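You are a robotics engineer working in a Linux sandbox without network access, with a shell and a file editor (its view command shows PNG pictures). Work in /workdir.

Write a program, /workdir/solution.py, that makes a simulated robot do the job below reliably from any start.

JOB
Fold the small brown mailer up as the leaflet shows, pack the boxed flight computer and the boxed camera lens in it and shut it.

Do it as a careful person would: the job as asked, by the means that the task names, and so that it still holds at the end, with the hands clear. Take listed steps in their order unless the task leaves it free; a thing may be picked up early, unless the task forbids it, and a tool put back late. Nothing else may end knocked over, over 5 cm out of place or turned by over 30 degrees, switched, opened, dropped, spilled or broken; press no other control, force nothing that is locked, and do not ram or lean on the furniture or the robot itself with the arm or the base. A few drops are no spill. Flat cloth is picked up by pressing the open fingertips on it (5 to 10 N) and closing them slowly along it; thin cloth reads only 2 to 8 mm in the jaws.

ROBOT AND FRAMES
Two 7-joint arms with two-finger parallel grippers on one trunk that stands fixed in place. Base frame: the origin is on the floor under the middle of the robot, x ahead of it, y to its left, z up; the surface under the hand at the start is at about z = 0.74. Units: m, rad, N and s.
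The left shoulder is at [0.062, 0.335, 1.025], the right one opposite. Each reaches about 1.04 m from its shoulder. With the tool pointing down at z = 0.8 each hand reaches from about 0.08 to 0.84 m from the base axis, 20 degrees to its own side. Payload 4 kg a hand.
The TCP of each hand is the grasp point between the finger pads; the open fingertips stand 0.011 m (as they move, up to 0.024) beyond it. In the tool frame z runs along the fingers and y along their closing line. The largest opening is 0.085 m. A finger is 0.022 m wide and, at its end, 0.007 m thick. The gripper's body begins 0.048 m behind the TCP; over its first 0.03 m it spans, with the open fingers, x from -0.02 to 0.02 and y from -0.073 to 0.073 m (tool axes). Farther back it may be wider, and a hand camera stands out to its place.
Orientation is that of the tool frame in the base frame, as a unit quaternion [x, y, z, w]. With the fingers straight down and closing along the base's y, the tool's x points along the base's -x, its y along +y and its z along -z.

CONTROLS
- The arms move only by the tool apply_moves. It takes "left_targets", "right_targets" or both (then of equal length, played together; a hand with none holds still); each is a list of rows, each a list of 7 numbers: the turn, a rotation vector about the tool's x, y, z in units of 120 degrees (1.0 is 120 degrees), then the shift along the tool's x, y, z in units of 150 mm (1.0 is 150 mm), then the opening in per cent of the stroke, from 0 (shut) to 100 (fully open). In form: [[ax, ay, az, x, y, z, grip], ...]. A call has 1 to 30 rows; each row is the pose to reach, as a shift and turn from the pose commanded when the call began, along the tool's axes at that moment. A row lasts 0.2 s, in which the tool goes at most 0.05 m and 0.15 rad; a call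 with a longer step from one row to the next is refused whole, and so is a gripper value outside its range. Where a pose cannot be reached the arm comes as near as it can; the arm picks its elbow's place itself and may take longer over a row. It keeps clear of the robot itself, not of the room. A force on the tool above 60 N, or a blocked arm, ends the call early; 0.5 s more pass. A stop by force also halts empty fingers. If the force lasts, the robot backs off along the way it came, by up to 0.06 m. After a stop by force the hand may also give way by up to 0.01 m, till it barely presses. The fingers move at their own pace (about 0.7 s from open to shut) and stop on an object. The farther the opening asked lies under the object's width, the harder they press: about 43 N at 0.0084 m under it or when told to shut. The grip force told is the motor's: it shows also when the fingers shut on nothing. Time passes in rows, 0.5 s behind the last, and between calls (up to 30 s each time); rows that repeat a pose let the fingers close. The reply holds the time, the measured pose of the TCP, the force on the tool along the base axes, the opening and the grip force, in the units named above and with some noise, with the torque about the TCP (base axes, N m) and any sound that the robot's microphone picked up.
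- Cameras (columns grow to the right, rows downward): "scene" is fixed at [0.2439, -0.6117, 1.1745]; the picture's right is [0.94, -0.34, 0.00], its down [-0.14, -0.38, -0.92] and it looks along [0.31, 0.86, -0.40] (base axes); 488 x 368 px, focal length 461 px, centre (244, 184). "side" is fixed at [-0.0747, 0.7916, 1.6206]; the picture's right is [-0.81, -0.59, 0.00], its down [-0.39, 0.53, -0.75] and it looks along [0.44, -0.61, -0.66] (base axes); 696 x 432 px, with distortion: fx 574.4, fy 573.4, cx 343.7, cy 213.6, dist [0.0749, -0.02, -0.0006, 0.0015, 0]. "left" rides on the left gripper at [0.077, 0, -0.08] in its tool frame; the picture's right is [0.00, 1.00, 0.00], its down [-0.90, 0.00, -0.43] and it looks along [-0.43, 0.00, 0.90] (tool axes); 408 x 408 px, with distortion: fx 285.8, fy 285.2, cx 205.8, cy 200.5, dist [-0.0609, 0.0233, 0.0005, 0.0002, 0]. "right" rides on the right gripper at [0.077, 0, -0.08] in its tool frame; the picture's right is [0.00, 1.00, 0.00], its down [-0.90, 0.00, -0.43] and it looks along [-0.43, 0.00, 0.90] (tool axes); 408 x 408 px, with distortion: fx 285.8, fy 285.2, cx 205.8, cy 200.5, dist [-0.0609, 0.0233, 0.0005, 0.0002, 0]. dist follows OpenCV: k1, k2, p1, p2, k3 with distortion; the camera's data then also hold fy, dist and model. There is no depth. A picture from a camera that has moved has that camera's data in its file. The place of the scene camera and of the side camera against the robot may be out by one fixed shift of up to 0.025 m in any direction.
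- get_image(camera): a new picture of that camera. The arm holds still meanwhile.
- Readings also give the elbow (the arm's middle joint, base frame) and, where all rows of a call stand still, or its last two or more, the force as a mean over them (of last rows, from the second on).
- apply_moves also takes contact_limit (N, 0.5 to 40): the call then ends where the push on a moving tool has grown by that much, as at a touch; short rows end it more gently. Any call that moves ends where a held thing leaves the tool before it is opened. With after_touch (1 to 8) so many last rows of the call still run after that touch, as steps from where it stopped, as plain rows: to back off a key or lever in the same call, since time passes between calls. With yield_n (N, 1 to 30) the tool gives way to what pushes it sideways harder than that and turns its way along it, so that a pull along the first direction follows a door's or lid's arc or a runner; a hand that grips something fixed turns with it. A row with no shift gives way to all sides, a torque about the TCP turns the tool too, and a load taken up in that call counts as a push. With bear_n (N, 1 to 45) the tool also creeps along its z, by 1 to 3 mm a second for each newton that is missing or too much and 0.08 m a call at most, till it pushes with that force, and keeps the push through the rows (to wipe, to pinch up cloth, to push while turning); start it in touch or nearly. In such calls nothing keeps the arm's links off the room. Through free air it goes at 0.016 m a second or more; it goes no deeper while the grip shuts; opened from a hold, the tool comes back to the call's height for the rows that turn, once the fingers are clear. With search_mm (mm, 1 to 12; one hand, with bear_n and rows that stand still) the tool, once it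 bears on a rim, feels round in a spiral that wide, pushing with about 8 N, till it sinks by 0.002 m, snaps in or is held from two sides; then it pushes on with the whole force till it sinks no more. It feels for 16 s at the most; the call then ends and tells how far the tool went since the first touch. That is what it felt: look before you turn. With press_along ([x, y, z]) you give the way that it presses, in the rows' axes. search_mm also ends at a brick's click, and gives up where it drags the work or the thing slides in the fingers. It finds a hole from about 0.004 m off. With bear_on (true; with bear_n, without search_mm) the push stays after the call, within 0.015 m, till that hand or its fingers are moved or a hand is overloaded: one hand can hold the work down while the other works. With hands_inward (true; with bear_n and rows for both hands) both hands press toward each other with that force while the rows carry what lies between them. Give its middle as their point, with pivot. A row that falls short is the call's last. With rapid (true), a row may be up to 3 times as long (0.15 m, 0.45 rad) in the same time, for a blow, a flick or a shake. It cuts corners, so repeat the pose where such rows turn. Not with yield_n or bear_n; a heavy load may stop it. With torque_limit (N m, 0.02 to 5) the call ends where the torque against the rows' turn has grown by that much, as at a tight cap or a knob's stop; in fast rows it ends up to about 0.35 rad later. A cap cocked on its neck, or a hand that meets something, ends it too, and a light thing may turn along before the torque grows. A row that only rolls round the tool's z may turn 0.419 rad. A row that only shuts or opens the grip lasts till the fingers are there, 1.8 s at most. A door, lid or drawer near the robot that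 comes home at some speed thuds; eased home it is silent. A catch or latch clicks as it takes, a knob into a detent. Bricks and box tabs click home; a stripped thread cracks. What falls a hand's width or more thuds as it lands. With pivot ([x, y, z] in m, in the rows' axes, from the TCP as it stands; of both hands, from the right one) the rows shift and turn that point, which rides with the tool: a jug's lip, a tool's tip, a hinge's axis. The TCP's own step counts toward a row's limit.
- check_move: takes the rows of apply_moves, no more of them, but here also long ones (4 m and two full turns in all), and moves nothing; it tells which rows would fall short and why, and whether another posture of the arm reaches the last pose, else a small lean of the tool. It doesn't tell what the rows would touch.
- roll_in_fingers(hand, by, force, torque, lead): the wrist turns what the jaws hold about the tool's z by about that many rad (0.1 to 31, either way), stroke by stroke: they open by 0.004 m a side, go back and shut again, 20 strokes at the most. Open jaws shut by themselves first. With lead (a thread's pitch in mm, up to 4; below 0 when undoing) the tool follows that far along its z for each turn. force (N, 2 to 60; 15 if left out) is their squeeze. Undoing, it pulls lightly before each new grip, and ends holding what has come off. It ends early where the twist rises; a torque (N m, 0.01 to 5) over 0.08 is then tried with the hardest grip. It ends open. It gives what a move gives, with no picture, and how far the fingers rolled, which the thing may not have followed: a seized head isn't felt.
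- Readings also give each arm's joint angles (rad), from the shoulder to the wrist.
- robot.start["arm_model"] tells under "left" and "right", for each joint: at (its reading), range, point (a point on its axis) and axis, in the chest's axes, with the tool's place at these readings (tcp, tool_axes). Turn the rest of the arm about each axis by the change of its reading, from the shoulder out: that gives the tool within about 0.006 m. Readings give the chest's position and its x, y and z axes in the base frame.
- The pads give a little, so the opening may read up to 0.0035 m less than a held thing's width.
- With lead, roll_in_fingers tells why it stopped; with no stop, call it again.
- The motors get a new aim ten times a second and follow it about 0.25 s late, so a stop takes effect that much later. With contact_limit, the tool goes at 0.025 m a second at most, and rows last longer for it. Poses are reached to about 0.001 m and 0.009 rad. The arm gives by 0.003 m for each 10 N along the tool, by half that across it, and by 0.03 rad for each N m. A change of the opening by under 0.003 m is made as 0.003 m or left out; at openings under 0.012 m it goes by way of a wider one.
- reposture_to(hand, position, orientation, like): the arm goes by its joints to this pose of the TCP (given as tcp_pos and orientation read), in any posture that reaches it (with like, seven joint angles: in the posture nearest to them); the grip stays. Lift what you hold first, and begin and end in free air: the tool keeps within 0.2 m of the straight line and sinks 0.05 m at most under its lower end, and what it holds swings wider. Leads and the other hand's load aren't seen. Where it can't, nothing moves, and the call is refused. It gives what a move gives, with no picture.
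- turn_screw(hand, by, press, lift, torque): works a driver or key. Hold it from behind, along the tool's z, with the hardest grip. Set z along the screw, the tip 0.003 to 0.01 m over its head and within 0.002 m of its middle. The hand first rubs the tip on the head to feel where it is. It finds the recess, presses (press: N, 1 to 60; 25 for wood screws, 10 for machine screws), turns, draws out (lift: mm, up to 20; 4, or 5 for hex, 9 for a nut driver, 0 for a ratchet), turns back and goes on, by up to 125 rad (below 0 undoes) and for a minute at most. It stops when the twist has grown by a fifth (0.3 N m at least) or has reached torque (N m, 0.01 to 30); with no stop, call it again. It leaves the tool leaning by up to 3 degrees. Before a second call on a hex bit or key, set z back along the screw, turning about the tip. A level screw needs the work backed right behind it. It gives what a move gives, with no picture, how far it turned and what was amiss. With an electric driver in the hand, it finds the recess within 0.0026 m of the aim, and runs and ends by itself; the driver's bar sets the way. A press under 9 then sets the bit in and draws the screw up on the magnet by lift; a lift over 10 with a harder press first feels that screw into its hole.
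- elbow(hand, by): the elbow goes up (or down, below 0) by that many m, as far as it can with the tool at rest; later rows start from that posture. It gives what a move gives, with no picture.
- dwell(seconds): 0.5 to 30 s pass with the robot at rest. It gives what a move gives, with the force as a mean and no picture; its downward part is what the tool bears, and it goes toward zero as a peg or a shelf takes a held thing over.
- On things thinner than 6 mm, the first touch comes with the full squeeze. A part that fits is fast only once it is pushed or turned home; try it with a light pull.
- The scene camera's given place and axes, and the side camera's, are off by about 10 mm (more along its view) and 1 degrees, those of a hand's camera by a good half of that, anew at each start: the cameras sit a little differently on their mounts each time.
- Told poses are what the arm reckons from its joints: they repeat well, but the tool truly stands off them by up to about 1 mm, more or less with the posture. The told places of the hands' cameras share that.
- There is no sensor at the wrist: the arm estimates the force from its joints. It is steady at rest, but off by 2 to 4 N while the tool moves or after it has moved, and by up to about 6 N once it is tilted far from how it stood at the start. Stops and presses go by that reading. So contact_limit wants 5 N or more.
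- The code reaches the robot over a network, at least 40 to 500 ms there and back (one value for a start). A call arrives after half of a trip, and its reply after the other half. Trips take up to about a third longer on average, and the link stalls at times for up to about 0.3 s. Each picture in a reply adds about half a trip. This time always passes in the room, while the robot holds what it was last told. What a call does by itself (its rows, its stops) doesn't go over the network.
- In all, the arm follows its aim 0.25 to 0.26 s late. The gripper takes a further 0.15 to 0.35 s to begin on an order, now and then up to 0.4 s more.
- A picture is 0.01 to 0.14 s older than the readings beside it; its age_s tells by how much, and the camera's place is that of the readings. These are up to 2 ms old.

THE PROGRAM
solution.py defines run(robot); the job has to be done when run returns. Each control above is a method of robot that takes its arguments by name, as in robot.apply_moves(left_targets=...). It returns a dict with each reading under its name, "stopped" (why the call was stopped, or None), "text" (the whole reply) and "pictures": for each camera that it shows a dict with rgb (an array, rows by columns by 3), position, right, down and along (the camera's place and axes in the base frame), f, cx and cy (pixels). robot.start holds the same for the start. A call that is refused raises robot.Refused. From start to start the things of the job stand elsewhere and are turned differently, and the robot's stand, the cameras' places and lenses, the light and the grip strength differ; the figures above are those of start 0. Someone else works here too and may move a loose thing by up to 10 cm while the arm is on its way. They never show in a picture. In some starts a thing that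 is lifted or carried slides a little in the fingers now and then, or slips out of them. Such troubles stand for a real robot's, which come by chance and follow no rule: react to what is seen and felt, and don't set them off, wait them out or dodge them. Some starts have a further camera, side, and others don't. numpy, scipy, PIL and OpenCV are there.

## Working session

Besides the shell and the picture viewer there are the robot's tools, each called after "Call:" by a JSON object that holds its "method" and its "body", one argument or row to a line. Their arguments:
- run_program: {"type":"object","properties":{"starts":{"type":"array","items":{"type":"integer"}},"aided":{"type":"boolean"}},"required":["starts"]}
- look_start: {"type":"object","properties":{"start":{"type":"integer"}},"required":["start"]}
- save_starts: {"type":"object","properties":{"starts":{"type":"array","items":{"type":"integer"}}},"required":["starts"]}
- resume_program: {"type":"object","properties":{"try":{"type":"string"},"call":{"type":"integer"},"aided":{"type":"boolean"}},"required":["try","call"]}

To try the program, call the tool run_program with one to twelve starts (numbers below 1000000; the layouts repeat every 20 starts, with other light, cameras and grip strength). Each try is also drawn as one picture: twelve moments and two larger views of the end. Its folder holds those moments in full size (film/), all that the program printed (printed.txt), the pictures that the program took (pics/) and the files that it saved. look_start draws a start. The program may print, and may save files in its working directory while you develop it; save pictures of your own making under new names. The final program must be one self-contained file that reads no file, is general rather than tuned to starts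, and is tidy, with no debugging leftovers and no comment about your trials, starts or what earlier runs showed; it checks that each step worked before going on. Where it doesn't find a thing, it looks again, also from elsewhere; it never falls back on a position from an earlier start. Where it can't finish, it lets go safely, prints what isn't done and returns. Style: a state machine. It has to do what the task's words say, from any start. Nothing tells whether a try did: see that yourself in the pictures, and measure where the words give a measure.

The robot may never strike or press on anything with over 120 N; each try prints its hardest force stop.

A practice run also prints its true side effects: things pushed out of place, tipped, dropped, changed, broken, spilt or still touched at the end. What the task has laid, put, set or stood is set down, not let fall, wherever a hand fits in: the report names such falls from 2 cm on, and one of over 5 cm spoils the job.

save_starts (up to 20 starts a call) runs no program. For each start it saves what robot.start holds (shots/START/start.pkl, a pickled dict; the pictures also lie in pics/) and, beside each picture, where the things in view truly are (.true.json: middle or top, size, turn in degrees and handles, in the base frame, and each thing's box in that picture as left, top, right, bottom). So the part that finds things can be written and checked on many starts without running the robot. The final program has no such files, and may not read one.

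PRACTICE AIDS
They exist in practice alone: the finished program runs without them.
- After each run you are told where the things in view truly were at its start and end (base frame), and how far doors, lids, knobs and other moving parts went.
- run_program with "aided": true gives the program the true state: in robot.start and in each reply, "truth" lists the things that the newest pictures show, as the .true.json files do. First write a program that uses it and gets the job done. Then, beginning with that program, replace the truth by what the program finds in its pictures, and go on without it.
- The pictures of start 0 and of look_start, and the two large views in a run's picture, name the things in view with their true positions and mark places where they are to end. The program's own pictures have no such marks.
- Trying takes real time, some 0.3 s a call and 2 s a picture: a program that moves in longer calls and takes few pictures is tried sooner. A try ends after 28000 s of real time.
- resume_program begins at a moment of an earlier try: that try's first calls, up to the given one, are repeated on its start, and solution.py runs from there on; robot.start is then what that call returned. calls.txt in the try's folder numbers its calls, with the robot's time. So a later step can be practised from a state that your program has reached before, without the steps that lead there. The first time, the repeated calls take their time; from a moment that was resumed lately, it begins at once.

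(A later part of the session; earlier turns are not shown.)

```bash
cd /workdir; cat src/c_vision.py
```

```text
# ---------------------------------------------------------------- seeing

def blank_panels():
    """The flat blank: for each panel its parent, a point and the direction of its hinge, and its outline."""
    def box(u0, u1, v0, v1):
        return [(u0, v0), (u1, v0), (u1, v1), (u0, v1)]
    tuck = [(210.1, 72), (239, 72), (256.7, 64.7), (264, 47)]
    ear = np.array([(54.4, 84.8), (54.4, 128.7), (58.4, 132.7), (92, 132.7), (106.5, 113), (109.5, 84.8)])
    wing = [(113.6, 77.2), (117.8, 90), (123, 99.3), (133, 110.6), (143.5, 118.8), (159, 126.5), (188, 126.5), (204, 77.2)]
    panels = {"floor": (None, (0, 0), (0, 0), box(-51.4, 51.4, -88.1, 88.1)),
              "front wall": ("floor", (-51.4, 0), (0, 1), box(-110.7, -51.4, -84.8, 84.8)),
              "back wall": ("floor", (51.4, 0), (0, -1), box(51.4, 110.6, -84.8, 84.8)),
              "lid": ("back wall", (110.6, 0), (0, -1), box(110.6, 210.1, -77.2, 77.2)),
              "tuck": ("lid", (210.1, 0), (0, -1), tuck + [(u, -v) for u, v in tuck[::-1]])}
    for side, name in HAND.items():
        for part, parent, outline in (("front ear", "front wall", ear * (-1, 1)), ("back ear", "back wall", ear), ("wing", "lid", wing),
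                                      ("outer wall", "floor", box(-52.9, 52.9, 88.1, 147.3)),
                                      ("wall top", f"{name} outer wall", box(-50, 50, 147.3, 154)),
                                      ("inner wall", f"{name} wall top", [(-49, 154), (49, 154), (46.4, 211.3), (-46.4, 211.3)])):
            outline = np.array(outline) * (1, side)
            panels[f"{name} {part}"] = (parent, outline[0], (side, 0), outline)
    return panels


class Blank:
    """The mailer as hinged panels, with points strung along their edges."""

    def __init__(self):
        panels = blank_panels()
        self.names = list(panels)
        self.parents = [self.names.index(parent or "floor") for parent, *_ in panels.values()]
        self.pivots = [np.array([*pivot, 1.5]) for _, pivot, _, _ in panels.values()]
        self.hinges = [np.array([*axis, 0.0]) for _, _, axis, _ in panels.values()]
        self.borders, edges = [], []
        for panel, (*_, outline) in enumerate(panels.values()):
            corners = np.array(outline, float)
            ends = np.roll(corners, -1, 0)
            outward = turned(90, ends - corners) / np.linalg.norm(ends - corners, axis=1)[:, None]
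            outward *= np.sign(outward[0] @ (corners[0] - corners.mean(0)))
            self.borders.append((outward, (outward * corners).sum(1)))
            edges += [(panel, *edge) for edge in zip(corners, ends, outward)]
        rows, pieces = [], 0
        for panel, start, end, out in edges:
            length = np.linalg.norm(end - start)
            count, cuts = int(np.ceil(length / 4)), int(np.ceil(length / 28))
            for t in (np.arange(count) + 0.5) / count:
                point = start + (end - start) * t
                beyond = [other for other in range(len(panels)) if self.inside(other, point + 0.5 * out)]
                if length > 8 and (not beyond or beyond[0] == self.parents[panel]):
                    rows += [(panel, pieces + int(t * cuts), bool(beyond), face, *point, 1.5 + 1.5 * face, *out, 0) for face in (1, -1)]
            pieces += cuts
        rows = np.array(rows)
        self.panel, self.piece, self.on_hinge, self.face = rows[:, :4].astype(int).T
        self.points, self.outward = rows[:, 4:7], rows[:, 7:]

    def inside(self, panel, points):
        outward, limit = self.borders[panel]
        return (points[..., :2] @ outward.T <= limit).all(-1)

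    def frames(self, state):
        """Turn and shift of each panel; a state is x, y, yaw and the angles of the hinges."""
        turns, shifts = [rotation([0, 0, state[2]])], [np.array([*state[:2], 0])]
        for parent, pivot, hinge, angle in zip(self.parents[1:], self.pivots[1:], self.hinges[1:], state[3:]):
            turns.append(turns[parent] @ rotation(hinge * angle))
            shifts.append(shifts[parent] + (turns[parent] - turns[-1]) @ pivot)
        return np.array(turns), np.array(shifts)

    def placed(self, state):
        turns, shifts = self.frames(state)
        return np.einsum("nij,nj->ni", turns[self.panel], self.points) + shifts[self.panel]

    def edges(self, state, eye):
        """The edge points that can be seen from eye: their numbers, places and directions."""
        turns, shifts = self.frames(state)
        points, turn = self.placed(state), turns[self.panel]
        up, out, sight = turn[:, :, 2], np.einsum("nij,nj->ni", turn, self.outward), eye - points
        seen = ((up * sight).sum(1) * self.face > 0) | ((out * sight).sum(1) > 0)
        seen &= (self.on_hinge == 0) | (abs(state[2 + self.panel]) > 25)
        for panel, (turn, shift) in enumerate(zip(turns, shifts)):
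            start, way = (points - shift) @ turn, sight @ turn
            t = (1.5 - start[:, 2]) / (way[:, 2] + 1e-9)
            seen &= ~((t > 0.002) & (t < 1) & (self.panel != panel) & self.inside(panel, start + way * t[:, None]))
        return np.flatnonzero(seen), points[seen], np.cross(up, out)[seen]


class View:
    """A picture without distortion, its camera, and the edges in it."""

    def __init__(self, picture, mount):
        self.mount = mount
        self.picture = picture  # dev
        self.lens = np.array([[picture["f"], 0, picture["cx"]], [0, picture.get("fy", picture["f"]), picture["cy"]], [0, 0, 1]])
        self.told_eye = 1000 * np.array(picture["position"]) - (0, 0, TABLE_Z - EDGE_SHADOW)
        self.told_axes = np.array([picture["right"], picture["down"], picture["along"]])
        rgb = np.array(picture["rgb"], np.float32)
        if picture.get("dist") is not None:
            rgb = cv2.undistort(rgb, self.lens, np.array(picture["dist"]))
        self.rgb = cv2.GaussianBlur(rgb, (0, 0), 0.8)
        level = np.log(self.rgb + 12)
        lit, warmth = self.rgb[..., 0] > 60, level[..., 0] - level[..., 2]
        wood = np.median(level[lit & (warmth >= np.median(warmth[lit]))], axis=0)
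        red, green, blue = (level - wood).transpose(2, 0, 1)
        self.coloured = {"red": (red - green > 0.2) & (red + blue - 2 * green > 0.36), "blue": blue - red > 0.7}
        self.brown = (self.rgb[..., 0] > 30) & (red - blue > -0.22) & ~self.coloured["red"]
        self.white = (red - blue < -0.22) & (red > -0.35)
        dark = cv2.morphologyEx(np.uint8((self.rgb[..., 0] < 55) & ~self.brown), cv2.MORPH_OPEN, np.ones((4, 4), np.uint8))
        foreign = dark | self.coloured["red"] | self.coloured["blue"]
        self.usable = np.float32(grown(self.brown, 3) & ~grown(foreign, 3))
        self.usable[:3] = self.usable[-3:] = self.usable[:, :3] = self.usable[:, -3:] = 0
        slope = (cv2.Scharr(level, -1, 1, 0) + 1j * cv2.Scharr(level, -1, 0, 1)) / 32
        doubled = (slope ** 2).mean(2)
        doubled /= abs(doubled) + EDGE_CONTRAST ** 2
        self.field = np.dstack([doubled.real, doubled.imag, np.ones_like(red)]).astype(np.float32) * self.usable[..., None]
        self.blurred = {}

    def pose(self, mount=None):
        """The camera's place and axes, with the error of its mount (shift and turn) taken out."""
        mount = self.mount if mount is None else mount
        return self.told_eye + mount[:3] @ self.told_axes, rotation(mount[3:]) @ self.told_axes

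    def project(self, points, mount=None):
        eye, axes = self.pose(mount)
        pixels = (points - eye) @ (self.lens @ axes).T
        return pixels[..., :2] / np.maximum(pixels[..., 2:], 10)

    def on_level(self, pixels, z):
        eye, axes = self.pose()
        rays = np.c_[pixels, np.ones(len(pixels))] @ np.linalg.inv(self.lens @ axes).T
        return eye + rays * (z - eye[2]) / rays[:, 2:]

    def line(self, points, along):
        """Pixels and unit normals of edge points, and the pixels per mm along the edge."""
        pixels = self.project(points)
        step = self.project(points + along) - pixels
        scale = np.linalg.norm(step, axis=-1) + 1e-6
        return pixels, step[..., ::-1] * (1, -1) / scale[..., None], scale

    def support(self, pixels, normals, blur):
        """How plainly an edge runs through each pixel, square to its normal, and whether that pixel counts."""
        if blur not in self.blurred:
            self.blurred[blur] = cv2.GaussianBlur(self.field, (0, 0), blur)
        where = np.float32(np.clip(pixels, -9, 9999)).reshape(-1, pixels.shape[-2], 2)
        values = cv2.remap(self.blurred[blur], where, None, cv2.INTER_LINEAR).reshape(*pixels.shape[:-1], 3)
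        nx, ny = normals[..., 0], normals[..., 1]
        return values[..., 0] * (nx * nx - ny * ny) + values[..., 1] * 2 * nx * ny, values[..., 2]


class Mailer:
    """Where the mailer stands and how far each hinge is bent, kept up by fitting its edges to pictures."""

    def __init__(self):
        self.blank = Blank()
        self.state = np.zeros(2 + len(self.blank.names))

    @property
    def place(self):
        return self.state[:3].copy()

    def index(self, hinge):
        return 2 + self.blank.names.index(hinge)

    def __getitem__(self, hinge):
        return self.state[self.index(hinge)]

    def __setitem__(self, hinge, angle):
        self.state[self.index(hinge)] = angle

    def evidence(self, state, views, blur=1.0):
        """Length of visible edge that the pictures bear out, and the whole visible length."""
        found = whole = 0
        for view in views:
            _, points, along = self.blank.edges(state, view.pose()[0])
            if len(points):
                pixels, normals, scale = view.line(points, along)
                support, counts = view.support(pixels, normals, blur)
                found, whole = found + support @ np.minimum(scale, 1), whole + counts @ np.minimum(scale, 1)
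        return found, whole

    def score(self, state, views):
        found, whole = self.evidence(state, views)
        return found - 0.15 * whole

    def quality(self, views):
        found, whole = self.evidence(self.state, views)
        return found / (whole + 20)

    def best_places(self, places, views, blur, count):
        """Of many places (x, y, yaw) the ones that fit best, leaving out near neighbours."""
        scores = np.zeros(len(places))
        for view in views:
            _, points, along = self.blank.edges(self.state, view.pose()[0])
            pick = slice(None, None, max(1, len(points) // 130))
            points, along = points[pick] - (*self.state[:2], 0), along[pick]
            for yaw in np.unique(places[:, 2]):
                rows, turn = np.flatnonzero(places[:, 2] == yaw), rotation([0, 0, yaw - self.state[2]]).T
                pixels, normals, scale = view.line(points @ turn + places[rows, None] * (1, 1, 0), along @ turn)
                scores[rows] += (view.support(pixels, normals, blur)[0] * np.minimum(scale, 1)).sum(1) * pick.step
        best = []
        for _ in range(count):
            best.append(places[scores.argmax()])
            scores[np.linalg.norm((places - best[-1]) * (1, 1, 2.5), axis=1) < 22] = -np.inf
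        return best

    def search(self, views, spans, count=3, spread=1.0):
        """Looks for the mailer within spans of its last place."""
        candidates = [self.state]
        for place in self.best_places(grid(self.place, spans, (9, 9, 4)), views, 3.5, count):
            place = self.best_places(grid(place, (9, 9, 4), (3, 3, 1)), views, 2.0, 1)[0]
            candidates.append(np.r_[place[:2], wrap(place[2]), self.state[3:]])
        self.state = max((self.fitted(state, views, spread) for state in candidates), key=lambda state: self.score(state, views))

    def find_angle(self, hinge, views, low, high):
        trials = np.tile(self.state, (int((high - low) / 2) + 1, 1))
        trials[:, self.index(hinge)] = np.linspace(low, high, len(trials))
        self.state = max([self.state, *trials], key=lambda state: self.score(state, views))

    def track(self, views, hinges):
        """Follows the mailer to its new place; hinges are the ones that were worked on, with the range they should be in."""
        before = {hinge: self[hinge] for hinge in hinges}
        for hinge, limits in hinges.items():
            self[hinge] = np.mean(limits)
        self.search(views, (110, 110, 32))
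        for _ in range(2 if hinges else 0):
            for hinge, (low, high) in hinges.items():
                self.find_angle(hinge, views, min(before[hinge], low) - 10, high + 20)
            self.state = self.fitted(self.state, views)

    def swing_onto(self, view):
        """Corrects the aim of a camera that is far off, so that its picture shows the mailer where it is."""
        _, points, along = self.blank.edges(self.state, view.pose()[0])
        pixels, normals, _ = view.line(points[::4], along[::4])
        shifts = grid((0, 0), (60, 60), (2, 2))
        right, down = shifts[view.support(pixels + shifts[:, None], normals, 3.0)[0].sum(1).argmax()]
        view.mount[3:5] += np.degrees(np.array([-down, right]) / view.lens[0, 0])

    def fitted(self, state, views, spread=1.0, mounts=()):
        """The state drawn to the edges in the pictures; the camera mounts that are given are corrected too."""
        size = len(state)
        bent = np.r_[True, True, True, abs(state[3:]) > 1]
        free = np.r_[np.flatnonzero(bent), size + np.arange(6 * len(mounts))].astype(int)
        doubt = np.r_[30, 30, 10, np.full(size - 3, 2.0), np.tile([8, 8, 8, 1, 1, 1], len(mounts))][free]
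        expected = np.r_[state, np.zeros(6 * len(mounts))]
        values = np.concatenate([state, *mounts])
        for reach in np.array([5, 3.5, 2.5, 1.5, 1.5]) * (spread, spread, 1, 1, 1):
            nudges = values + 0.05 * np.eye(len(values))[free]
            nudged = [self.blank.placed(nudge[:size]) for nudge in nudges]
            slopes, gaps, weights = [np.zeros((0, len(free)))], [[]], [[]]
            for view in views:
                numbers, points, along = self.blank.edges(values[:size], view.pose()[0])
                if not len(numbers):
                    continue
                pixels, normals, scale = view.line(points, along)
                offsets = np.arange(-2 * reach, 2 * reach + 0.1, 0.25)
                support, counts = view.support(pixels + offsets[:, None, None] * normals, normals, 0.9)
                member = (np.unique(self.blank.piece[numbers])[:, None] == self.blank.piece[numbers]) * counts.min(0) * np.minimum(scale, 1)
                amount = member.sum(1) + 1e-6
                member /= amount[:, None]
                profile = member @ support.T
                peak = (profile * np.exp(-0.5 * (offsets / (1.5 * reach)) ** 2)).argmax(1)
                own = [k for k, mount in enumerate(mounts) if mount is view.mount]
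                moves = [view.project(places[numbers], nudge[size + 6 * own[0]:][:6] if own else None) - pixels
                         for nudge, places in zip(nudges, nudged)]
                slopes.append(member @ (np.array(moves) * normals).sum(2).T / 0.05)
                gaps.append(offsets[peak])
                weights.append(np.clip(profile[np.arange(len(peak)), peak] - 0.1, 0, 1) * np.minimum(amount / 5, 1) * 2)
            slopes, gaps, weights = map(np.concatenate, (slopes, gaps, weights))
            step = np.zeros(len(free))
            for softness in (2 * reach, reach, 0.6 * reach):
                trust = weights / (1 + ((slopes @ step - gaps) / softness) ** 2) ** 2
                step = np.linalg.solve(slopes.T * trust @ slopes + np.diag(doubt ** -2),
                                       slopes.T @ (trust * gaps) + (expected - values)[free] / doubt ** 2)
            values[free] += step
            for k, mount in enumerate(mounts):
                mount[:] = values[size + 6 * k:][:6]
        return values[:size]


class Part:
    """One of the two boxed parts, known by its colour and size."""

    def __init__(self, name, colour, length, width, side):
        self.name, self.colour, self.length, self.width, self.side = name, colour, length, width, side
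        self.radius = np.hypot(length, width) / 2
        self.place = None
        self.packed = False

    def corners(self, place):
        rim = place[:2] + turned(place[2], np.array([(1, 1), (1, -1), (-1, -1), (-1, 1)]) * (self.length / 2, self.width / 2))
        return np.array([(x, y, z + EDGE_SHADOW) for x, y in rim for z in (0, PART_HEIGHT)])

    def patches(self, view):
        """The pixels of each patch of this part's colour."""
        mask = view.coloured[self.colour]
        count, labels = cv2.connectedComponents(np.uint8(grown(mask, 5)))
        patches = [np.argwhere(mask & (labels == label))[:, ::-1] for label in range(1, count)]
        return [patch for patch in patches if len(patch) > 40]

    def sightings(self, view):
        """Places at which the part, lying flat, has the outline of a patch; each with its pixels per mm."""
        directions = np.array([turned(angle, (1, 0)) for angle in range(0, 360, 10)]).T
        for patch in self.patches(view):
            x, y, _ = view.on_level(patch.mean(0)[None], PART_HEIGHT / 2)[0]
            cut_off = patch.min() < 3 or (patch.max(0) > np.array(view.brown.shape[::-1]) - 4).any()
            if cut_off or not (150 < x < 800 and abs(y) < 650):
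                continue
            extent = (patch @ directions).max(0)

            def misfit(place):
                gaps = (view.project(self.corners(place)) @ directions).max(0) - extent - 1.5
                return gaps - 0.6 * gaps.mean()
            fit = min((least_squares(misfit, (x, y, yaw), max_nfev=15) for yaw in (0, 45, 90, 135)), key=lambda fit: fit.cost)
            scale = view.lens[0, 0] / np.linalg.norm(view.pose()[0] - (x, y, 0))
            if np.sqrt(np.mean(fit.fun ** 2)) < 0.8 + scale:
                yield scale, fit.x

    def find(self, views):
        """Takes the place from the closest view that shows the whole part, and tells whether there is one."""
        seen = [sighting for view in views for sighting in self.sightings(view)]
        if seen:
            self.place = max(seen, key=lambda sighting: sighting[0])[1]
        return bool(seen)

    def shows_in(self, mailer, view):
        """Whether the part is seen lying on the floor of the folded mailer."""
        for patch in self.patches(view):
            u, v = turned(-mailer.place[2], view.on_level(patch, PART_HEIGHT + 4)[:, :2] - mailer.place[:2]).T
            covered = len(patch) * (np.linalg.norm(view.pose()[0] - (*mailer.place[:2], 0)) / view.lens[0, 0]) ** 2
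            if ((abs(u) < 58) & (abs(v) < 86)).mean() > 0.95 and covered > 0.25 * self.length * self.width:
                return True
        return False


def leaflet_foot(views):
    """The x of the leaflet's lower edge, or None."""
    xs, feet = np.arange(540, 950, 3.0), []
    points = np.array([[(x, y, 0) for y in range(-120, 121, 8)] for x in xs])
    for view in views:
        share = cv2.remap(np.float32(view.white), np.float32(view.project(points)), None, cv2.INTER_NEAREST).mean(1)
        feet += list(xs[share > 0.35][:1])
    return float(np.median(feet)) if len(feet) > 1 else None
```

```bash
cd /workdir; sed -n 1,290p src/d_skills.py
```

```text
# ---------------------------------------------------------------- looking and holding

class Workplace:
    """The robot at the table: what it knows of the things there, and how it looks at and holds them."""

    def __init__(self, robot):
        self.robot, self.hands, self.mailer = robot, Hands(robot), Mailer()
        self.parts = [Part("boxed flight computer", "blue", 72, 52, LEFT), Part("boxed camera lens", "red", 56, 46, RIGHT)]
        self.mounts = {camera: np.zeros(6) for camera in ("left", "right", "scene")}
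        self.foot = None
        self.holding = dict.fromkeys(HAND)

    def view(self, camera):
        return View(self.robot.get_image(camera=camera)["pictures"][camera], self.mounts[camera])

    def watch(self, side, tip=PARK, bearing=None, target=None):
        """Takes the hand to where its camera overlooks the mailer or another target; tip and bearing are told for the left."""
        target = self.mailer.place[:2] if target is None else target
        bearing = self.hands.key[side][3] if bearing is None else side * bearing
        self.hands.approach(side, [watching(side, np.multiply(tip, (1, side, 1)), bearing, (*target, 20))], slack=1.2)

    def views_from_round_about(self, target):
        views = []
        for side, camera in HAND.items():
            for tip, bearing in ((PARK, -180), ((380, 120, 260), -180), ((460, 120, 260), 0), (PARK, 0)):
                self.watch(side, tip, bearing, target)
                views.append(self.view(camera))
        return views

    def survey(self):
        """Finds the flat blank, the parts and the leaflet; the blank also serves to calibrate the cameras."""
        mailer, mounts = self.mailer, list(self.mounts.values())
        mailer.state[:3] = *WORK_AREA, 0
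        for mount in mounts:
            mount[:] = 0
        for side in HAND:
            self.watch(side)
        views = self.views_from_round_about(WORK_AREA)
        mailer.search([views[0], views[-1]], (180, 270, 180), count=6, spread=1.5)
        for spread in (2, 1):
            mailer.state = mailer.fitted(mailer.state, views, spread, mounts[:2])
        views.append(self.view("scene"))
        mailer.swing_onto(views[-1])
        for spread in (2, 1):
            mailer.state = mailer.fitted(mailer.state, views, spread, mounts)
        self.seen('survey', views)  # dev
        if min(mailer.quality([view]) for view in views) < 0.3:
            raise StepFailed("the pictures do not agree on the blank's place")
        self.foot = leaflet_foot(views)
        if self.foot is None:
            raise StepFailed("the leaflet was not found")
        for part in self.parts:
            if not part.find(views):
                self.search_for(part)

    def search_for(self, part):
        for side, x, y in ((part.side, 430, 310), (part.side, 400, 140), (-part.side, 400, 140), (-part.side, 430, 310)):
            self.watch(side, (x, y, 300), -180, (x + 40, side * y))
            found = part.find([self.view(HAND[side])])
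            self.watch(side)
            if found:
                return
        raise StepFailed(f"the {part.name} was not found")

    def look(self, hinges=None, views=None):
        """Brings the places of the mailer and the parts up to date, and the angles of the given hinges."""
        views = views or [self.view(camera) for camera in self.mounts]
        self.mailer.track(views, hinges or {})
        for part in self.parts:
            if not part.packed:
                part.find(views)
        self.seen('look', views, hinges)  # dev
        if self.mailer.quality(views) < 0.2:
            raise StepFailed("the mailer is not plainly in sight")

    def confirm_place(self):
        """Makes sure, before the first touch, that the mailer still stands where the hand was sent."""
        before = self.mailer.place
        self.look()
        if np.linalg.norm(wrap(self.mailer.place - before) * (1, 1, 2)) > 6:
            raise StepFailed("the mailer has moved")

    def key(self, side, u, v, z, bearing=0, lean=(0, 0), opening=0, at=(0, 0)):
        """A key given in the mailer's frame; at is the chosen fingertip point of the upright hand, in u and v."""
        x, y, yaw = self.mailer.place
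        bearing, at_u, at_v = side * bearing, at[0], side * at[1]
        return np.array([*(x, y) + turned(yaw, [u, side * v]), z, bearing + yaw, *turned(yaw, [lean[0], side * lean[1]]),
                         opening, at_u * cos(bearing) + at_v * sin(bearing), at_u * sin(bearing) - at_v * cos(bearing)])

    def way(self, side, u, v, z):
        """A direction given in the mailer's frame."""
        return np.array([*turned(self.mailer.place[2], [u, side * v]), z])

    def touch_down(self, side):
        if not self.hands.touch(side, (0, 0, -25)):
            raise StepFailed(f"the {HAND[side]} hand felt nothing under it")

    def press_down(self, side, u, v, **pose):
        """Holds the mailer to the table with a fingertip."""
        key = self.key(side, u, v, 3, **pose)
        self.hands.approach(side, [moved(key, (0, 0, 10)), key])
        if not any(self.holding.values()):
            self.confirm_place()
        self.touch_down(side)
        self.holding[side] = "floor"
        self.hands.bear(side, 38, (0, 0, -1), stay=True)

    def grip_side_wall(self, side):
        """Holds the mailer by a finished side wall."""
        hands = self.hands
        grip = self.key(side, 0, 84.7, 36, bearing=-180, lean=(-38, 0), opening=32)
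        hands.approach(side, [moved(grip, self.way(side, -35, 0, 50)), grip])
        if not any(self.holding.values()):
            self.confirm_place()
        self.holding[side] = "wall"
        hands.move(side, grip, step=12)
        hands.set_opening(side, 0)
        if not 3 < hands.opening(side) < 15:
            raise StepFailed("the side wall is not between the fingers")

    def let_go(self, side):
        """Takes the hand off what it holds or touches, and up to where it watches."""
        hands = self.hands
        if self.holding[side] == "wall":
            hands.set_opening(side, 26)
            hands.shift(side, (0, 0, 12))
            hands.settle(side)
            clear = moved(hands.key[side], self.way(side, -50, 0, 65))
            hands.move(side, clear, np.array([*clear[:3] + (0, 0, 30), clear[3], *clear[4:6] / 2, *clear[6:]]), step=15)
        elif self.holding[side]:
            lifted = moved(hands.key[side], (0, 0, 20))
            hands.move(side, lifted, moved(lifted, -70 * tool_pose(lifted)[1][:, 2]), step=15)
        self.holding[side] = None
        hands.settle(side)
        self.watch(side)


# ---------------------------------------------------------------- moving things

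class Packer(Workplace):
    """Slides the blank to where both arms can work on it, and carries the parts."""

    def stations(self):
        """The x for the mailer while it lies flat, and once its lid is raised."""
        return np.clip(self.foot - 308, 335, 425), np.clip(self.foot - 193, 450, 478)

    def align(self, station):
        """Brings the mailer to x = station in front of the robot, with its lid pointing away."""
        for _ in range(8):
            x, y, yaw = self.mailer.place
            self.clear_the_way(station)
            if abs(x - station) < 10 and abs(y) < 20 and abs(yaw) < 5:
                return
            turn = np.clip(-yaw, -55, 55) if x < station + 18 else 0
            self.slide(np.array([station - x, -y, turn]))
        raise StepFailed("the blank does not follow the fingers")

    def slide(self, change):
        """Slides the blank under a fingertip of each hand; they go a little farther, as it lags behind them."""
        hands, start = self.hands, self.mailer.place
        shares = np.linspace(0, 1.12, 2 + int(np.linalg.norm(change * (1, 1, 2)) / 12))

        def finger(side, share, z):
            return np.array([*start[:2] + share * change[:2] + turned((share - 0.5) * change[2], (0, 92 * side)), z, 0, 0, 0, 0, 0, 0])
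        for side in HAND:
            hands.approach(side, [finger(side, 0, 13), finger(side, shares[-1], 3)])
        self.confirm_place()
        for side in HAND:
            self.holding[side] = "floor"
            self.touch_down(side)
        for first in range(1, len(shares), 28):
            part = shares[first:first + 28]
            hands.call({side: [finger(side, share, hands.key[side][2]) for share in [*part, part[-1], part[-1]]] for side in HAND},
                       bear_n=12)
            for side in HAND:
                hands.settle(side)
        for side in HAND:
            self.let_go(side)
        self.look()

    def clear_the_way(self, x):
        """Moves aside the parts that the blank would sweep on its way to x and beyond, or the hands folding it."""
        start, last = self.mailer.place, self.stations()[1]
        outline = self.mailer.blank.points[::6, :2]
        busy = [start[:2] + (np.array([x, 0]) - start[:2]) * share + turned(yaw, outline)
                for share in np.linspace(0, 1, 5) for yaw in np.linspace(start[2], 0, 12)]
        busy += [outline + (along, 0) for along in np.linspace(x, last, 4)]
        busy += [grid((last, 0), (25, 335), (25, 33)), grid((x + 165, 180), (20, 20), (20, 20))]
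        busy = np.concatenate(busy)
        for part in self.parts:
            spots = np.r_[[part.place[:2]], grid((self.foot - 250, 360 * part.side), (140, 80), (20, 10))]
            room = np.array([np.linalg.norm(busy - spot, axis=1).min() for spot in spots]) - part.radius
            if room[0] < 8:
                detour = np.linalg.norm(spots - spots[0], axis=1) + 10 * np.maximum(0, 30 - room)
                detour[(spots[:, 0] < 330) | (spots[:, 0] > 600)] = np.inf
                spot = spots[detour.argmin()]
                self.pick(part, lambda grip: [np.array([*spot, *grip[2:]])])
                self.set_down(part, spot)

    def pick(self, part, then):
        """Grips a part across its width, after a last look from just above it; then gives the keys that follow a grip."""
        hands, side = self.hands, part.side

        def grasp(about, z, opening=STROKE):
            x, y, yaw = part.place
            bearing = about + wrap(yaw - about, 180)
            return np.array([x, y, z, bearing, *turned(bearing, (15, 0)), opening, 0, 0])

        def route(about):
            return [grasp(about, 85), grasp(about, 9.5), *then(grasp(about, 9.5, part.width - 6))]
        for _ in range(3):
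            hover, *rest = min(map(route, (-140 * side, 40 * side)), key=lambda keys: max(1, hands.arm[side].postures(keys)[1][0]))
            hands.approach(side, [hover, *rest])
            if not part.find([self.view(HAND[side])]):
                self.search_for(part)
            elif np.linalg.norm(grasp(hover[3], 85)[:4] - hover[:4]) < 20:
                break
        else:
            raise StepFailed(f"the {part.name} does not stay in its place")
        self.seen('pick', [], part)  # dev
        hands.move(side, grasp(hover[3], 32, part.width + 24), step=20)
        if hands.touch(side, (0, 0, -22.5), 10):
            raise StepFailed(f"a finger came down on the {part.name}")
        hands.set_opening(side, part.width + 12)
        hands.set_opening(side, part.width - 6)
        self.holding[side], hands.carrying = part, True
        self.check_grip(part)

    def check_grip(self, part):
        self.log('grip', part.side)  # dev
        if not -4 < self.hands.opening(part.side) - part.width < 3:
            raise StepFailed(f"the {part.name} is not in the fingers")

    def release(self, part, direction):
        """Lowers a part along the direction until it rests, and draws the opened hand back."""
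        hands, side = self.hands, part.side
        self.check_grip(part)
        hands.touch(side, 22 * direction, 6)
        self.log('down', side)  # dev
        self.holding[side], hands.carrying = None, False
        hands.set_opening(side, part.width + 7)
        hands.shift(side, -95 * direction, step=20)

    def set_down(self, part, spot):
        hands, side = self.hands, part.side
        here = hands.key[side]
        height = max(here[2], 22)
        hands.move(side, raised(here, height), np.array([*spot, height, *here[3:]]), np.array([*spot, 22, *here[3:]]), step=20)
        self.release(part, np.array([0, 0, -1.0]))
        part.place[:2] = spot
        self.watch(side)
        self.look()

    def lies_in_mailer(self, part):
        self.watch(part.side, (self.mailer.place[0] - 20, 50, 260), -180)
        part.packed = part.shows_in(self.mailer, self.view(HAND[part.side]))
        self.watch(part.side)
        return part.packed

    def pack(self, part):
        """Lays a part in the far half of the floor, with the hand leaning away from the side wall there."""
        hands, side = self.hands, part.side

        def down():
            flat = self.key(side, 4, part.width / 2 - 60, 9.5, bearing=-180, lean=(-15, 0))
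            axes = rotation(self.way(side, -16 * side, 0, 0)) @ tool_pose(flat)[1]
            return key_of(side, flat[:3] + (0, 0, 3 + part.width / 2 * sin(16)), axes, part.width - 6)

        def back(distance):
            return moved(down(), -distance * tool_pose(down())[1][:, 2])

        def carry(grip):
            over = back(95)
            beside = self.key(side, 0, 290, over[2])[:3]
            return [raised(grip, over[2]), np.array([*beside, *grip[3:]]), np.array([*beside, *over[3:]]), over]
        self.pick(part, lambda grip: [*carry(grip), down()])
        hands.move(side, *carry(hands.key[side]), step=20)
        self.check_grip(part)
        self.look()
        hands.move(side, back(95), back(12), step=20)
        self.release(part, tool_pose(down())[1][:, 2])
        if not self.lies_in_mailer(part):
            raise StepFailed(f"the {part.name} is not seen in the mailer")


# ---------------------------------------------------------------- folding
#
# A crease springs back to about 0.6 of the angle at which it was held, so each one is taken far past square.

class Folder(Packer):
```

```bash
cd /workdir; sed -n 290,560p src/d_skills.py; cat src/e_job.py
```

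```text
class Folder(Packer):
    """The folds, one method to each."""

    def crank(self, side, hinge, start, inward, radius, then):
        """Lifts a flat flap by its edge, then lets it spring back to about half the angle."""
        hands = self.hands

        def arc(a, r=radius):
            return inward * (radius - r * cos(a)) + (0, 0, r * sin(a))
        if self.mailer[hinge] > 25:
            hands.approach(side, [moved(start, arc(35, radius + 10)), *then])
            return
        hands.approach(side, [moved(start, -5 * inward + (0, 0, 12)), start, *then])
        self.touch_down(side)
        hands.shift(side, 4 * inward + (0, 0, 0.3))
        hands.bear(side, 12, inward)
        self.log('push', side)  # dev
        for a in range(0, 75, 15):
            rows = [moved(hands.key[side], arc(b) - arc(a)) for b in np.linspace(a, a + 15, 11)[1:]]
            hands.bear(side, 12, inward * cos(a + 7) - (0, 0, sin(a + 7)), rows)
            if np.linalg.norm(hands.key[side][:3] - rows[-1][:3]) > 9:
                raise StepFailed(f"the finger slipped off the {hinge}")
        self.log('crank', side)  # dev
        hands.move(side, moved(start, arc(55, radius + 4)), moved(start, arc(35, radius + 10)), step=6)
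        hands.settle(side)

    @staticmethod
    def catch_path(length):
        """Distances from the hinge and heights by which an upright finger rights a half-raised flap.

        It first rises faster than the flap's edge does, so that friction lifts the edge."""
        return length * np.array([(1.02, 0.08), (0.92, 0.08), (0.76, 0.42), (0.56, 0.66), (0.28, 0.76), (0.03, 0.76)])

    def raise_lid(self):
        """Pinches the tuck and swings the lid up by it, so that the lid stays clear of the table and the leaflet."""
        hands, side = self.hands, RIGHT

        def far_pad(out, z, opening=STROKE, lean=4):
            return self.key(side, 210.1 + out, 0, z, bearing=90, lean=(lean, 0), opening=opening, at=(opening / 2, 0))

        def pinch(angle, lean, opening=0):
            return self.key(side, 51.4 + 159.5 * cos(angle) - 26 * sin(lean), 0, 1.5 + 159.5 * sin(angle) + 26 * cos(lean),
                            bearing=90, lean=(-lean, 0), opening=opening)

        def arc():
            return [pinch(a, np.interp(a, [0, 60], [15, 22])) for a in range(0, 111, 5)]
        self.align(self.stations()[0])
        self.press_down(-side, 165, 40, bearing=90, lean=(0, 38), at=(0, 11))
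        self.crank(side, "tuck", far_pad(53.9, 0), self.way(side, -1, 0, 0), 53.9, arc())
        self.look({"tuck": (25, 50)})
        hands.move(side, *[far_pad(*point) for point in self.catch_path(53.9)], step=4)
        hands.move(side, far_pad(1.5, 27, 50, 0), far_pad(1.5, 27, 8, 0), step=3)
        hands.move(side, pinch(0, 0, 8))
        self.holding[side] = "flap"
        hands.set_opening(side, 0)
        self.log('pinched', side)  # dev
        self.let_go(-side)
        self.press_down(-side, -40, 78, bearing=-180, lean=(18, 42), at=(11, 6.5))
        hands.move(side, *arc(), step=8)
        self.log('rise', side)  # dev
        hands.move(side, *arc()[:11:-1], pinch(56, 20), step=15)
        hands.set_opening(side, 40)
        self.holding[side] = None
        hands.shift(side, self.way(side, -15, 0, 45))
        hands.clear_z = OVER_LID
        self.let_go(-side)
        self.let_go(side)

    def fold_front_wall(self):
        hands, side = self.hands, RIGHT

        def finger(out, z, v=28):
            return self.key(side, -51.4 - out, v, z, at=(11, 0))

        def behind(angle, radius=46):
            return finger(radius * cos(angle) + 1.5 * sin(angle), 1.5 + radius * sin(angle) - 1.5 * cos(angle))

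        def sweep():
            return [behind(a) for a in np.linspace(94, 161, 12)]
        self.align(self.stations()[1])
        self.press_down(-side, 28, 32, lean=(0, 30), at=(0, 6.5))
        self.crank(side, "front wall", finger(59.3, 0, -24), self.way(side, 1, 0, 0), 59.3, sweep())
        self.look({"front wall": (25, 50)})
        hands.move(side, finger(62, 35), finger(*self.catch_path(59.3)[0]))
        hands.move(side, *[finger(*point) for point in self.catch_path(59.3)], *sweep(), step=4)
        hands.wait(SET_TIME)
        self.log('over', side)  # dev
        hands.move(side, *sweep()[::-3], behind(65, 54), behind(60, 75), step=10)
        self.let_go(side)
        self.let_go(-side)

    def fold_back_wall(self):
        """Pushes the lid up from behind and over, then presses the back wall down toward the floor."""
        hands, side = self.hands, RIGHT
        self.press_down(-side, -15, 128, bearing=90, lean=(0, 40), at=(0, 11))

        def finger(angle, radius, below=0):
            return self.key(side, 51.4 + radius * cos(angle) + 1.5 * sin(angle), -40,
                            radius * sin(angle) - 1.5 * cos(angle) + 1.5 - below, lean=(0, 20), at=(-11, 0))
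        rise = [finger(a, 160, np.interp(a, [43, 85], [26, 14])) for a in np.linspace(min(self.mailer["back wall"], 80), 88, 10)]
        over = [finger(a, 145) for a in range(95, 131, 5)]
        press = [finger(a, 48) for a in range(130, 163, 4)]
        hands.approach(side, [moved(rise[0], self.way(side, 22, 0, 0)), *rise, *over, *press])
        hands.move(side, *rise, *over, *press, step=8)
        hands.wait(SET_TIME)
        self.log('over', side)  # dev
        hands.move(side, *press[::-2], *over[::-2], *rise[:3:-2], finger(55, 175), step=15)
        self.let_go(side)
        self.let_go(-side)

    def steady_for(self, side):
        """Has the other hand hold the mailer while the given side is folded."""
        if self.holding[-side]:
            return
        if side == LEFT:
            self.press_down(RIGHT, -5, 55, bearing=-180, lean=(-15, 25), at=(-11, 6.5))
        else:
            self.grip_side_wall(LEFT)

    def fold_ears(self, side):
        """Sweeps round the ears of the back and front walls, low down where the walls are stiff."""
        hands = self.hands
        self.steady_for(side)
        for end, ear in ((1, "back ear"), (-1, "front ear")):
            def finger(angle, radius=35, z=12):
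                clear = 11 * abs(cos(angle)) + 4.6 * abs(sin(angle)) + 1.5
                return self.key(side, end * (53.5 - radius * sin(angle) + clear * cos(angle)),
                                84.8 + radius * cos(angle) + clear * sin(angle), z, bearing=-180,
                                lean=(np.interp(angle, [20, 90], [4, -12]) if end > 0 else 0, 45))
            if self.mailer[f"{HAND[side]} {ear}"] > 75:
                continue
            sweep = [finger(a) for a in np.linspace(-30, 153, 24)]
            sweep[0] = moved(sweep[0], self.way(side, 22 * end, 0, 0))
            hands.approach(side, [moved(sweep[0], self.way(side, 0, 38, 0)), *sweep])
            hands.move(side, *sweep, step=8)
            hands.wait(SET_TIME)
            self.log('ear', side)  # dev
            hands.move(side, *sweep[:12:-2], finger(60, 40), finger(35, 50, 20), step=15)
        self.watch(side)

    def roll_side_wall(self, side):
        """Rolls the double wall up and over the ears between the two fingers."""
        hands = self.hands
        self.steady_for(side)

        def inner_pad(v, z, lean, opening=0):
            return self.key(side, 0, v, z, bearing=-180, lean=(np.interp(z + 2 * (100 - v), [0, 60], [0, -12]), lean),
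                            opening=opening, at=(0, -opening / 2))

        def at_fold(angle, lean, opening=0):
            corner = (88.1, 1.5) + turned(angle, (np.interp(angle, [0, 30], [78, 74]), np.interp(angle, [0, 30], [12, 10])))
            return inner_pad(*corner + turned(-lean, (6.5, 0)), lean, opening)
        edge = self.key(side, 0, 213.1, 0, bearing=-180, lean=(0, 4), opening=STROKE, at=(0, STROKE / 2))
        catch = [inner_pad(220, 12, 49), inner_pad(190, 10, 49)]
        rise = [at_fold(a, np.interp(a, [32, 72], [49, 27])) for a in range(0, 73, 8)]
        spread = [at_fold(72, 27, opening) for opening in range(12, 46, 3)]
        over = [inner_pad(*pose) for pose in ((103, 73, 46, 45), (86, 75, 46, 45), (70, 73, 45, 45), (58, 68, 32, 42),
                                              (54, 62, 22, 42), (56, 50, 8, 37), (62, 38, 0, 30))]
        over += [self.key(side, u, v, z, bearing=-180, lean=(lean, 0), opening=opening)
                 for u, v, z, lean, opening in ((18, 81, 33, -28, 22), (32, 84.5, 26, -42, 14))]
        self.crank(side, f"{HAND[side]} inner wall", edge, self.way(side, 0, -1, 0), 59.1, [*catch, *rise, *over])
        hands.shift(side, self.way(side, 0, 10, 45))
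        hands.move(side, moved(catch[0], (0, 0, 45)), catch[0])
        hands.move(side, *catch, *rise, step=6)
        self.log('rise', side)  # dev
        hands.move(side, *spread)
        hands.move(side, *over, step=3)
        self.log('in', side)  # dev
        self.holding[side] = "wall"
        self.seat_side_wall(side)
        self.let_go(-side)
        if side == RIGHT:
            self.let_go(side)

    def seat_side_wall(self, side):
        """Leans on the rolled wall with the palm and squeezes it until its tab clicks home; the hand stays on it."""
        hands, clicks = self.hands, self.hands.clicks
        hands.set_opening(side, 0)
        hands.wait(2)
        self.log('shut', side)  # dev
        hands.set_opening(side, 16)
        hands.touch(side, (0, 0, -14), 8)
        hands.bear(side, 15, (0, 0, -1))
        for force in (20, 28, 32, 36, 40):
            hands.set_opening(side, 26)
            hands.bear(side, force, (0, 0, -1))
            hands.set_opening(side, 0)
            self.log(f'shut{force}', side)  # dev
            if hands.clicks > clicks:
                hands.bear(side, 25, (0, 0, -1), stay=True)
                return
        raise StepFailed("the side wall did not click home")

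    def fold_wing(self, side):
        """Sweeps round a wing of the upright lid."""
        hands = self.hands
        self.grip_side_wall(-side)

        def finger(angle, radius=38):
            clear = 11 * abs(cos(angle)) + 4.2 * abs(sin(angle)) + 1.5
            return self.key(side, 52.5 - radius * sin(angle) + clear * cos(angle), 77.2 + radius * cos(angle) + clear * sin(angle),
                            97, bearing=-180, lean=(np.interp(angle, [20, 90], [4, -12]), 48))
        sweep = [finger(a) for a in np.linspace(-10, 166, 24)]
        sweep[0] = moved(sweep[0], self.way(side, 12, 0, 0))
        hands.approach(side, [moved(sweep[0], self.way(side, 0, 45, 0)), *sweep])
        hands.move(side, *sweep, step=8)
        hands.wait(SET_TIME)
        self.log('wing', side)  # dev
        hands.move(side, *sweep[:13:-2], finger(70, 40), finger(50, 70), step=15)
        self.watch(side)
        if side == LEFT:
            self.let_go(-side)

    def crease_tuck(self):
        """Bends the tuck of the upright lid forward, with the fingertip on its edge."""
        hands, side = self.hands, RIGHT
        self.steady_for(side)

        def finger(angle):
            edge = 11 if angle > 105 else 0
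            u, z = (53, 159.5) + turned(angle, (1, 53 - edge))
            return self.key(side, u, 0, z, bearing=-180, lean=(-15, 0), at=(edge, 0))
        sweep = [finger(a) for a in np.linspace(self.mailer["tuck"], 121, 19)]
        hands.approach(side, [moved(sweep[0], (0, 0, 15)), *sweep])
        hands.move(side, *sweep, step=8)
        self.log('tuck', side)  # dev
        hands.move(side, *sweep[:2:-2], moved(finger(45), (0, 0, 25)), step=12)
        self.let_go(side)
        self.let_go(-side)

    def shut_lid(self):
        """Takes lid and tuck between the fingertips like a wedge, swings them down until the tuck is in, and presses it home."""
        hands, side = self.hands, RIGHT
        hinge, edge, start = np.array([52.5, 60.7]), np.array([0.0, 99.5]), np.clip(self.mailer["lid"], 0, 54)

        def near_pad(bend, opening, angle):
            u, z = hinge + turned(angle, edge + turned(bend, (1.5, 31)))
            return self.key(side, u, 0, z, bearing=90, lean=(18 - angle, 0), opening=opening, at=(-opening / 2, 0))

        def far_pad(angle, opening, lean):
            u, z = hinge + turned(angle, (1.5, 76))
            return self.key(side, u, 0, z, bearing=90, lean=(lean, 0), opening=opening, at=(opening / 2, 0))
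        bend = [near_pad(b, 39, start) for b in range(45, 121, 5)]
        swing = [near_pad(120, 31, a) for a in np.arange(64, start - 1, -2)[::-1]]
        leave = [far_pad(np.interp(w, [31, 46], [64, 68]), w, np.interp(w, [31, 46], [-46, -22])) for w in range(34, 47, 3)]
        press = [far_pad(a, 46, np.interp(a, [68, 88], [-22, 10])) for a in range(70, 89, 2)]
        hands.approach(side, [moved(bend[0], (0, 0, 15)), *bend, *swing, *press])
        self.confirm_place()
        hands.move(side, *bend, step=3)
        hands.move(side, near_pad(120, 35, start), swing[0], swing[0])
        self.log('wedge', side)  # dev
        hands.move(side, *swing, step=6)
        self.log('swung', side)  # dev
        hands.move(side, *leave, *press, step=6)
        hands.wait(SET_TIME)
        self.log('pressed', side)  # dev
        hands.shift(side, (0, 0, 50), step=12)
        hands.move(side, self.key(side, -38, 0, 115, bearing=90))
        hands.touch(side, (0, 0, -60), 8)
        hands.bear(side, 15, (0, 0, -1))
        hands.wait(SET_TIME)
        self.log('home', side)  # dev
        hands.shift(side, (0, 0, 60), step=12)
        self.let_go(side)


# ---------------------------------------------------------------- the job

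class State(Enum):
    """The steps of the job in their order, and the ways out of it."""

    SURVEY = "find the mailer and the parts"
    RAISE_LID = "raise the lid off the table"
    FRONT_WALL = "fold up the front wall"
    BACK_WALL = "fold up the back wall"
    LEFT_EARS = "turn in the left ears"
    LEFT_WALL = "roll over the left wall"
    RIGHT_EARS = "turn in the right ears"
    RIGHT_WALL = "roll over the right wall"
    PACK_COMPUTER = "pack the flight computer"
    PACK_LENS = "pack the camera lens"
    LEFT_WING = "turn in the lid's left wing"
    RIGHT_WING = "turn in the lid's right wing"
    TUCK = "crease the tuck"
    SHUT = "shut the lid"
    DONE = "done"
    RECOVER = "let go and look again"
    GIVE_UP = "give up"


def hinges_of(side, limits, *names):
    return {f"{HAND[side]} {name}": limits for name in names}


class Job(Folder):
    """The state machine: each step is carried out, checked in the pictures, and tried again after a failure."""

    def __init__(self, robot):
        super().__init__(robot)
        ears, wall, square = ("back ear", "front ear"), ("outer wall", "wall top", "inner wall"), (78, 102)
        upright, loose = {"front wall": square, "back wall": square}, (-45, 15)
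        computer, lens = self.parts
        # For each step: what does it, and the range in which it has to leave each hinge.
        self.steps = {
            State.SURVEY: (self.survey, {}),
            State.RAISE_LID: (self.raise_lid, {"back wall": (28, 60), "tuck": (15, 55)}),
            State.FRONT_WALL: (self.fold_front_wall, {"front wall": square, **hinges_of(LEFT, loose, "front ear"),
                                                      **hinges_of(RIGHT, loose, "front ear")}),
            State.BACK_WALL: (self.fold_back_wall, {"back wall": square, **hinges_of(LEFT, loose, *ears),
                                                    **hinges_of(RIGHT, loose, *ears)}),
            State.LEFT_EARS: (lambda: self.fold_ears(LEFT), {**upright, **hinges_of(LEFT, (75, 105), *ears)}),
            State.LEFT_WALL: (lambda: self.roll_side_wall(LEFT), hinges_of(LEFT, square, *wall)),
            State.RIGHT_EARS: (lambda: self.fold_ears(RIGHT), {**upright, **hinges_of(RIGHT, (75, 105), *ears)}),
            State.RIGHT_WALL: (lambda: self.roll_side_wall(RIGHT), {**upright, **hinges_of(RIGHT, square, *wall)}),
            State.PACK_COMPUTER: (lambda: self.pack(computer), {}),
            State.PACK_LENS: (lambda: self.pack(lens), {}),
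            State.LEFT_WING: (lambda: self.fold_wing(LEFT), hinges_of(LEFT, (80, 110), "wing")),
            State.RIGHT_WING: (lambda: self.fold_wing(RIGHT), hinges_of(RIGHT, (80, 110), "wing")),
            State.TUCK: (self.crease_tuck, {"tuck": (48, 85)}),
            State.SHUT: (self.shut_lid, {"lid": (86, 96)}),
        }
        self.step, self.failures = State.SURVEY, 0

    def run(self):
        state = self.step
        while state is not State.DONE:
            try:
                state = {State.RECOVER: self.recover, State.GIVE_UP: self.give_up}.get(state, self.carry_out)()
            except (StepFailed, self.robot.Refused) as trouble:
                print(f"Could not {state.value}: {trouble}.")
                self.log('failed')  # dev
                self.failures += 1
                state = State.RECOVER if self.failures < ATTEMPTS else State.GIVE_UP

    def carry_out(self):
        action, goal = self.steps[self.step]
        self.stage()  # dev
        action()
        self.look(goal)
        for hinge in self.amiss(goal):
            raise StepFailed(f"the {hinge} stands at {self.mailer[hinge]:.0f} degrees")
        return self.advance()

    def amiss(self, goal):
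        return [hinge for hinge, (low, high) in goal.items() if not low <= self.mailer[hinge] <= high]

    def advance(self):
        order = list(State)
        self.step, self.failures = order[order.index(self.step) + 1], 0
        if self.step is State.DONE:
            print("The mailer is folded, packed and shut.")
        return self.step

    def clear_hands(self):
        """Sets down what a hand carries, opens one that grips the mailer, and takes both away."""
        hands = self.hands
        for side in sorted(HAND, key=lambda side: self.holding[side] is not None):
            held = self.holding[side]
            hands.reckon_anew(side)
            hands.carrying = False
            if isinstance(held, Part) and abs(hands.opening(side) - held.width) < 4:
                hands.key[side][6] = held.width - 6
                self.set_down(held, held.place[:2].copy())
                continue
            if held == "flap":
                hands.set_opening(side, 40)
            if held != "wall" and hands.key[side][2] < hands.clear_z:
                self.holding[side] = "floor"
            self.let_go(side)

    def recover(self):
        self.clear_hands()
        if self.step is State.SURVEY:
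            return self.step
        goal = self.steps[self.step][1]
        self.look(goal, self.views_from_round_about(self.mailer.place[:2]))
        part = dict(zip((State.PACK_COMPUTER, State.PACK_LENS), self.parts)).get(self.step)
        done = self.lies_in_mailer(part) if part else not self.amiss(goal)
        return self.advance() if done else self.step

    def give_up(self):
        try:
            self.clear_hands()
        except (StepFailed, self.robot.Refused) as trouble:
            print(f"Could not take the hands away: {trouble}.")
        order = list(self.steps)
        print("Not done: " + ", ".join(step.value for step in order[order.index(self.step):]) + ".")
        return State.DONE


def run(robot):
    Job(robot).run()
```

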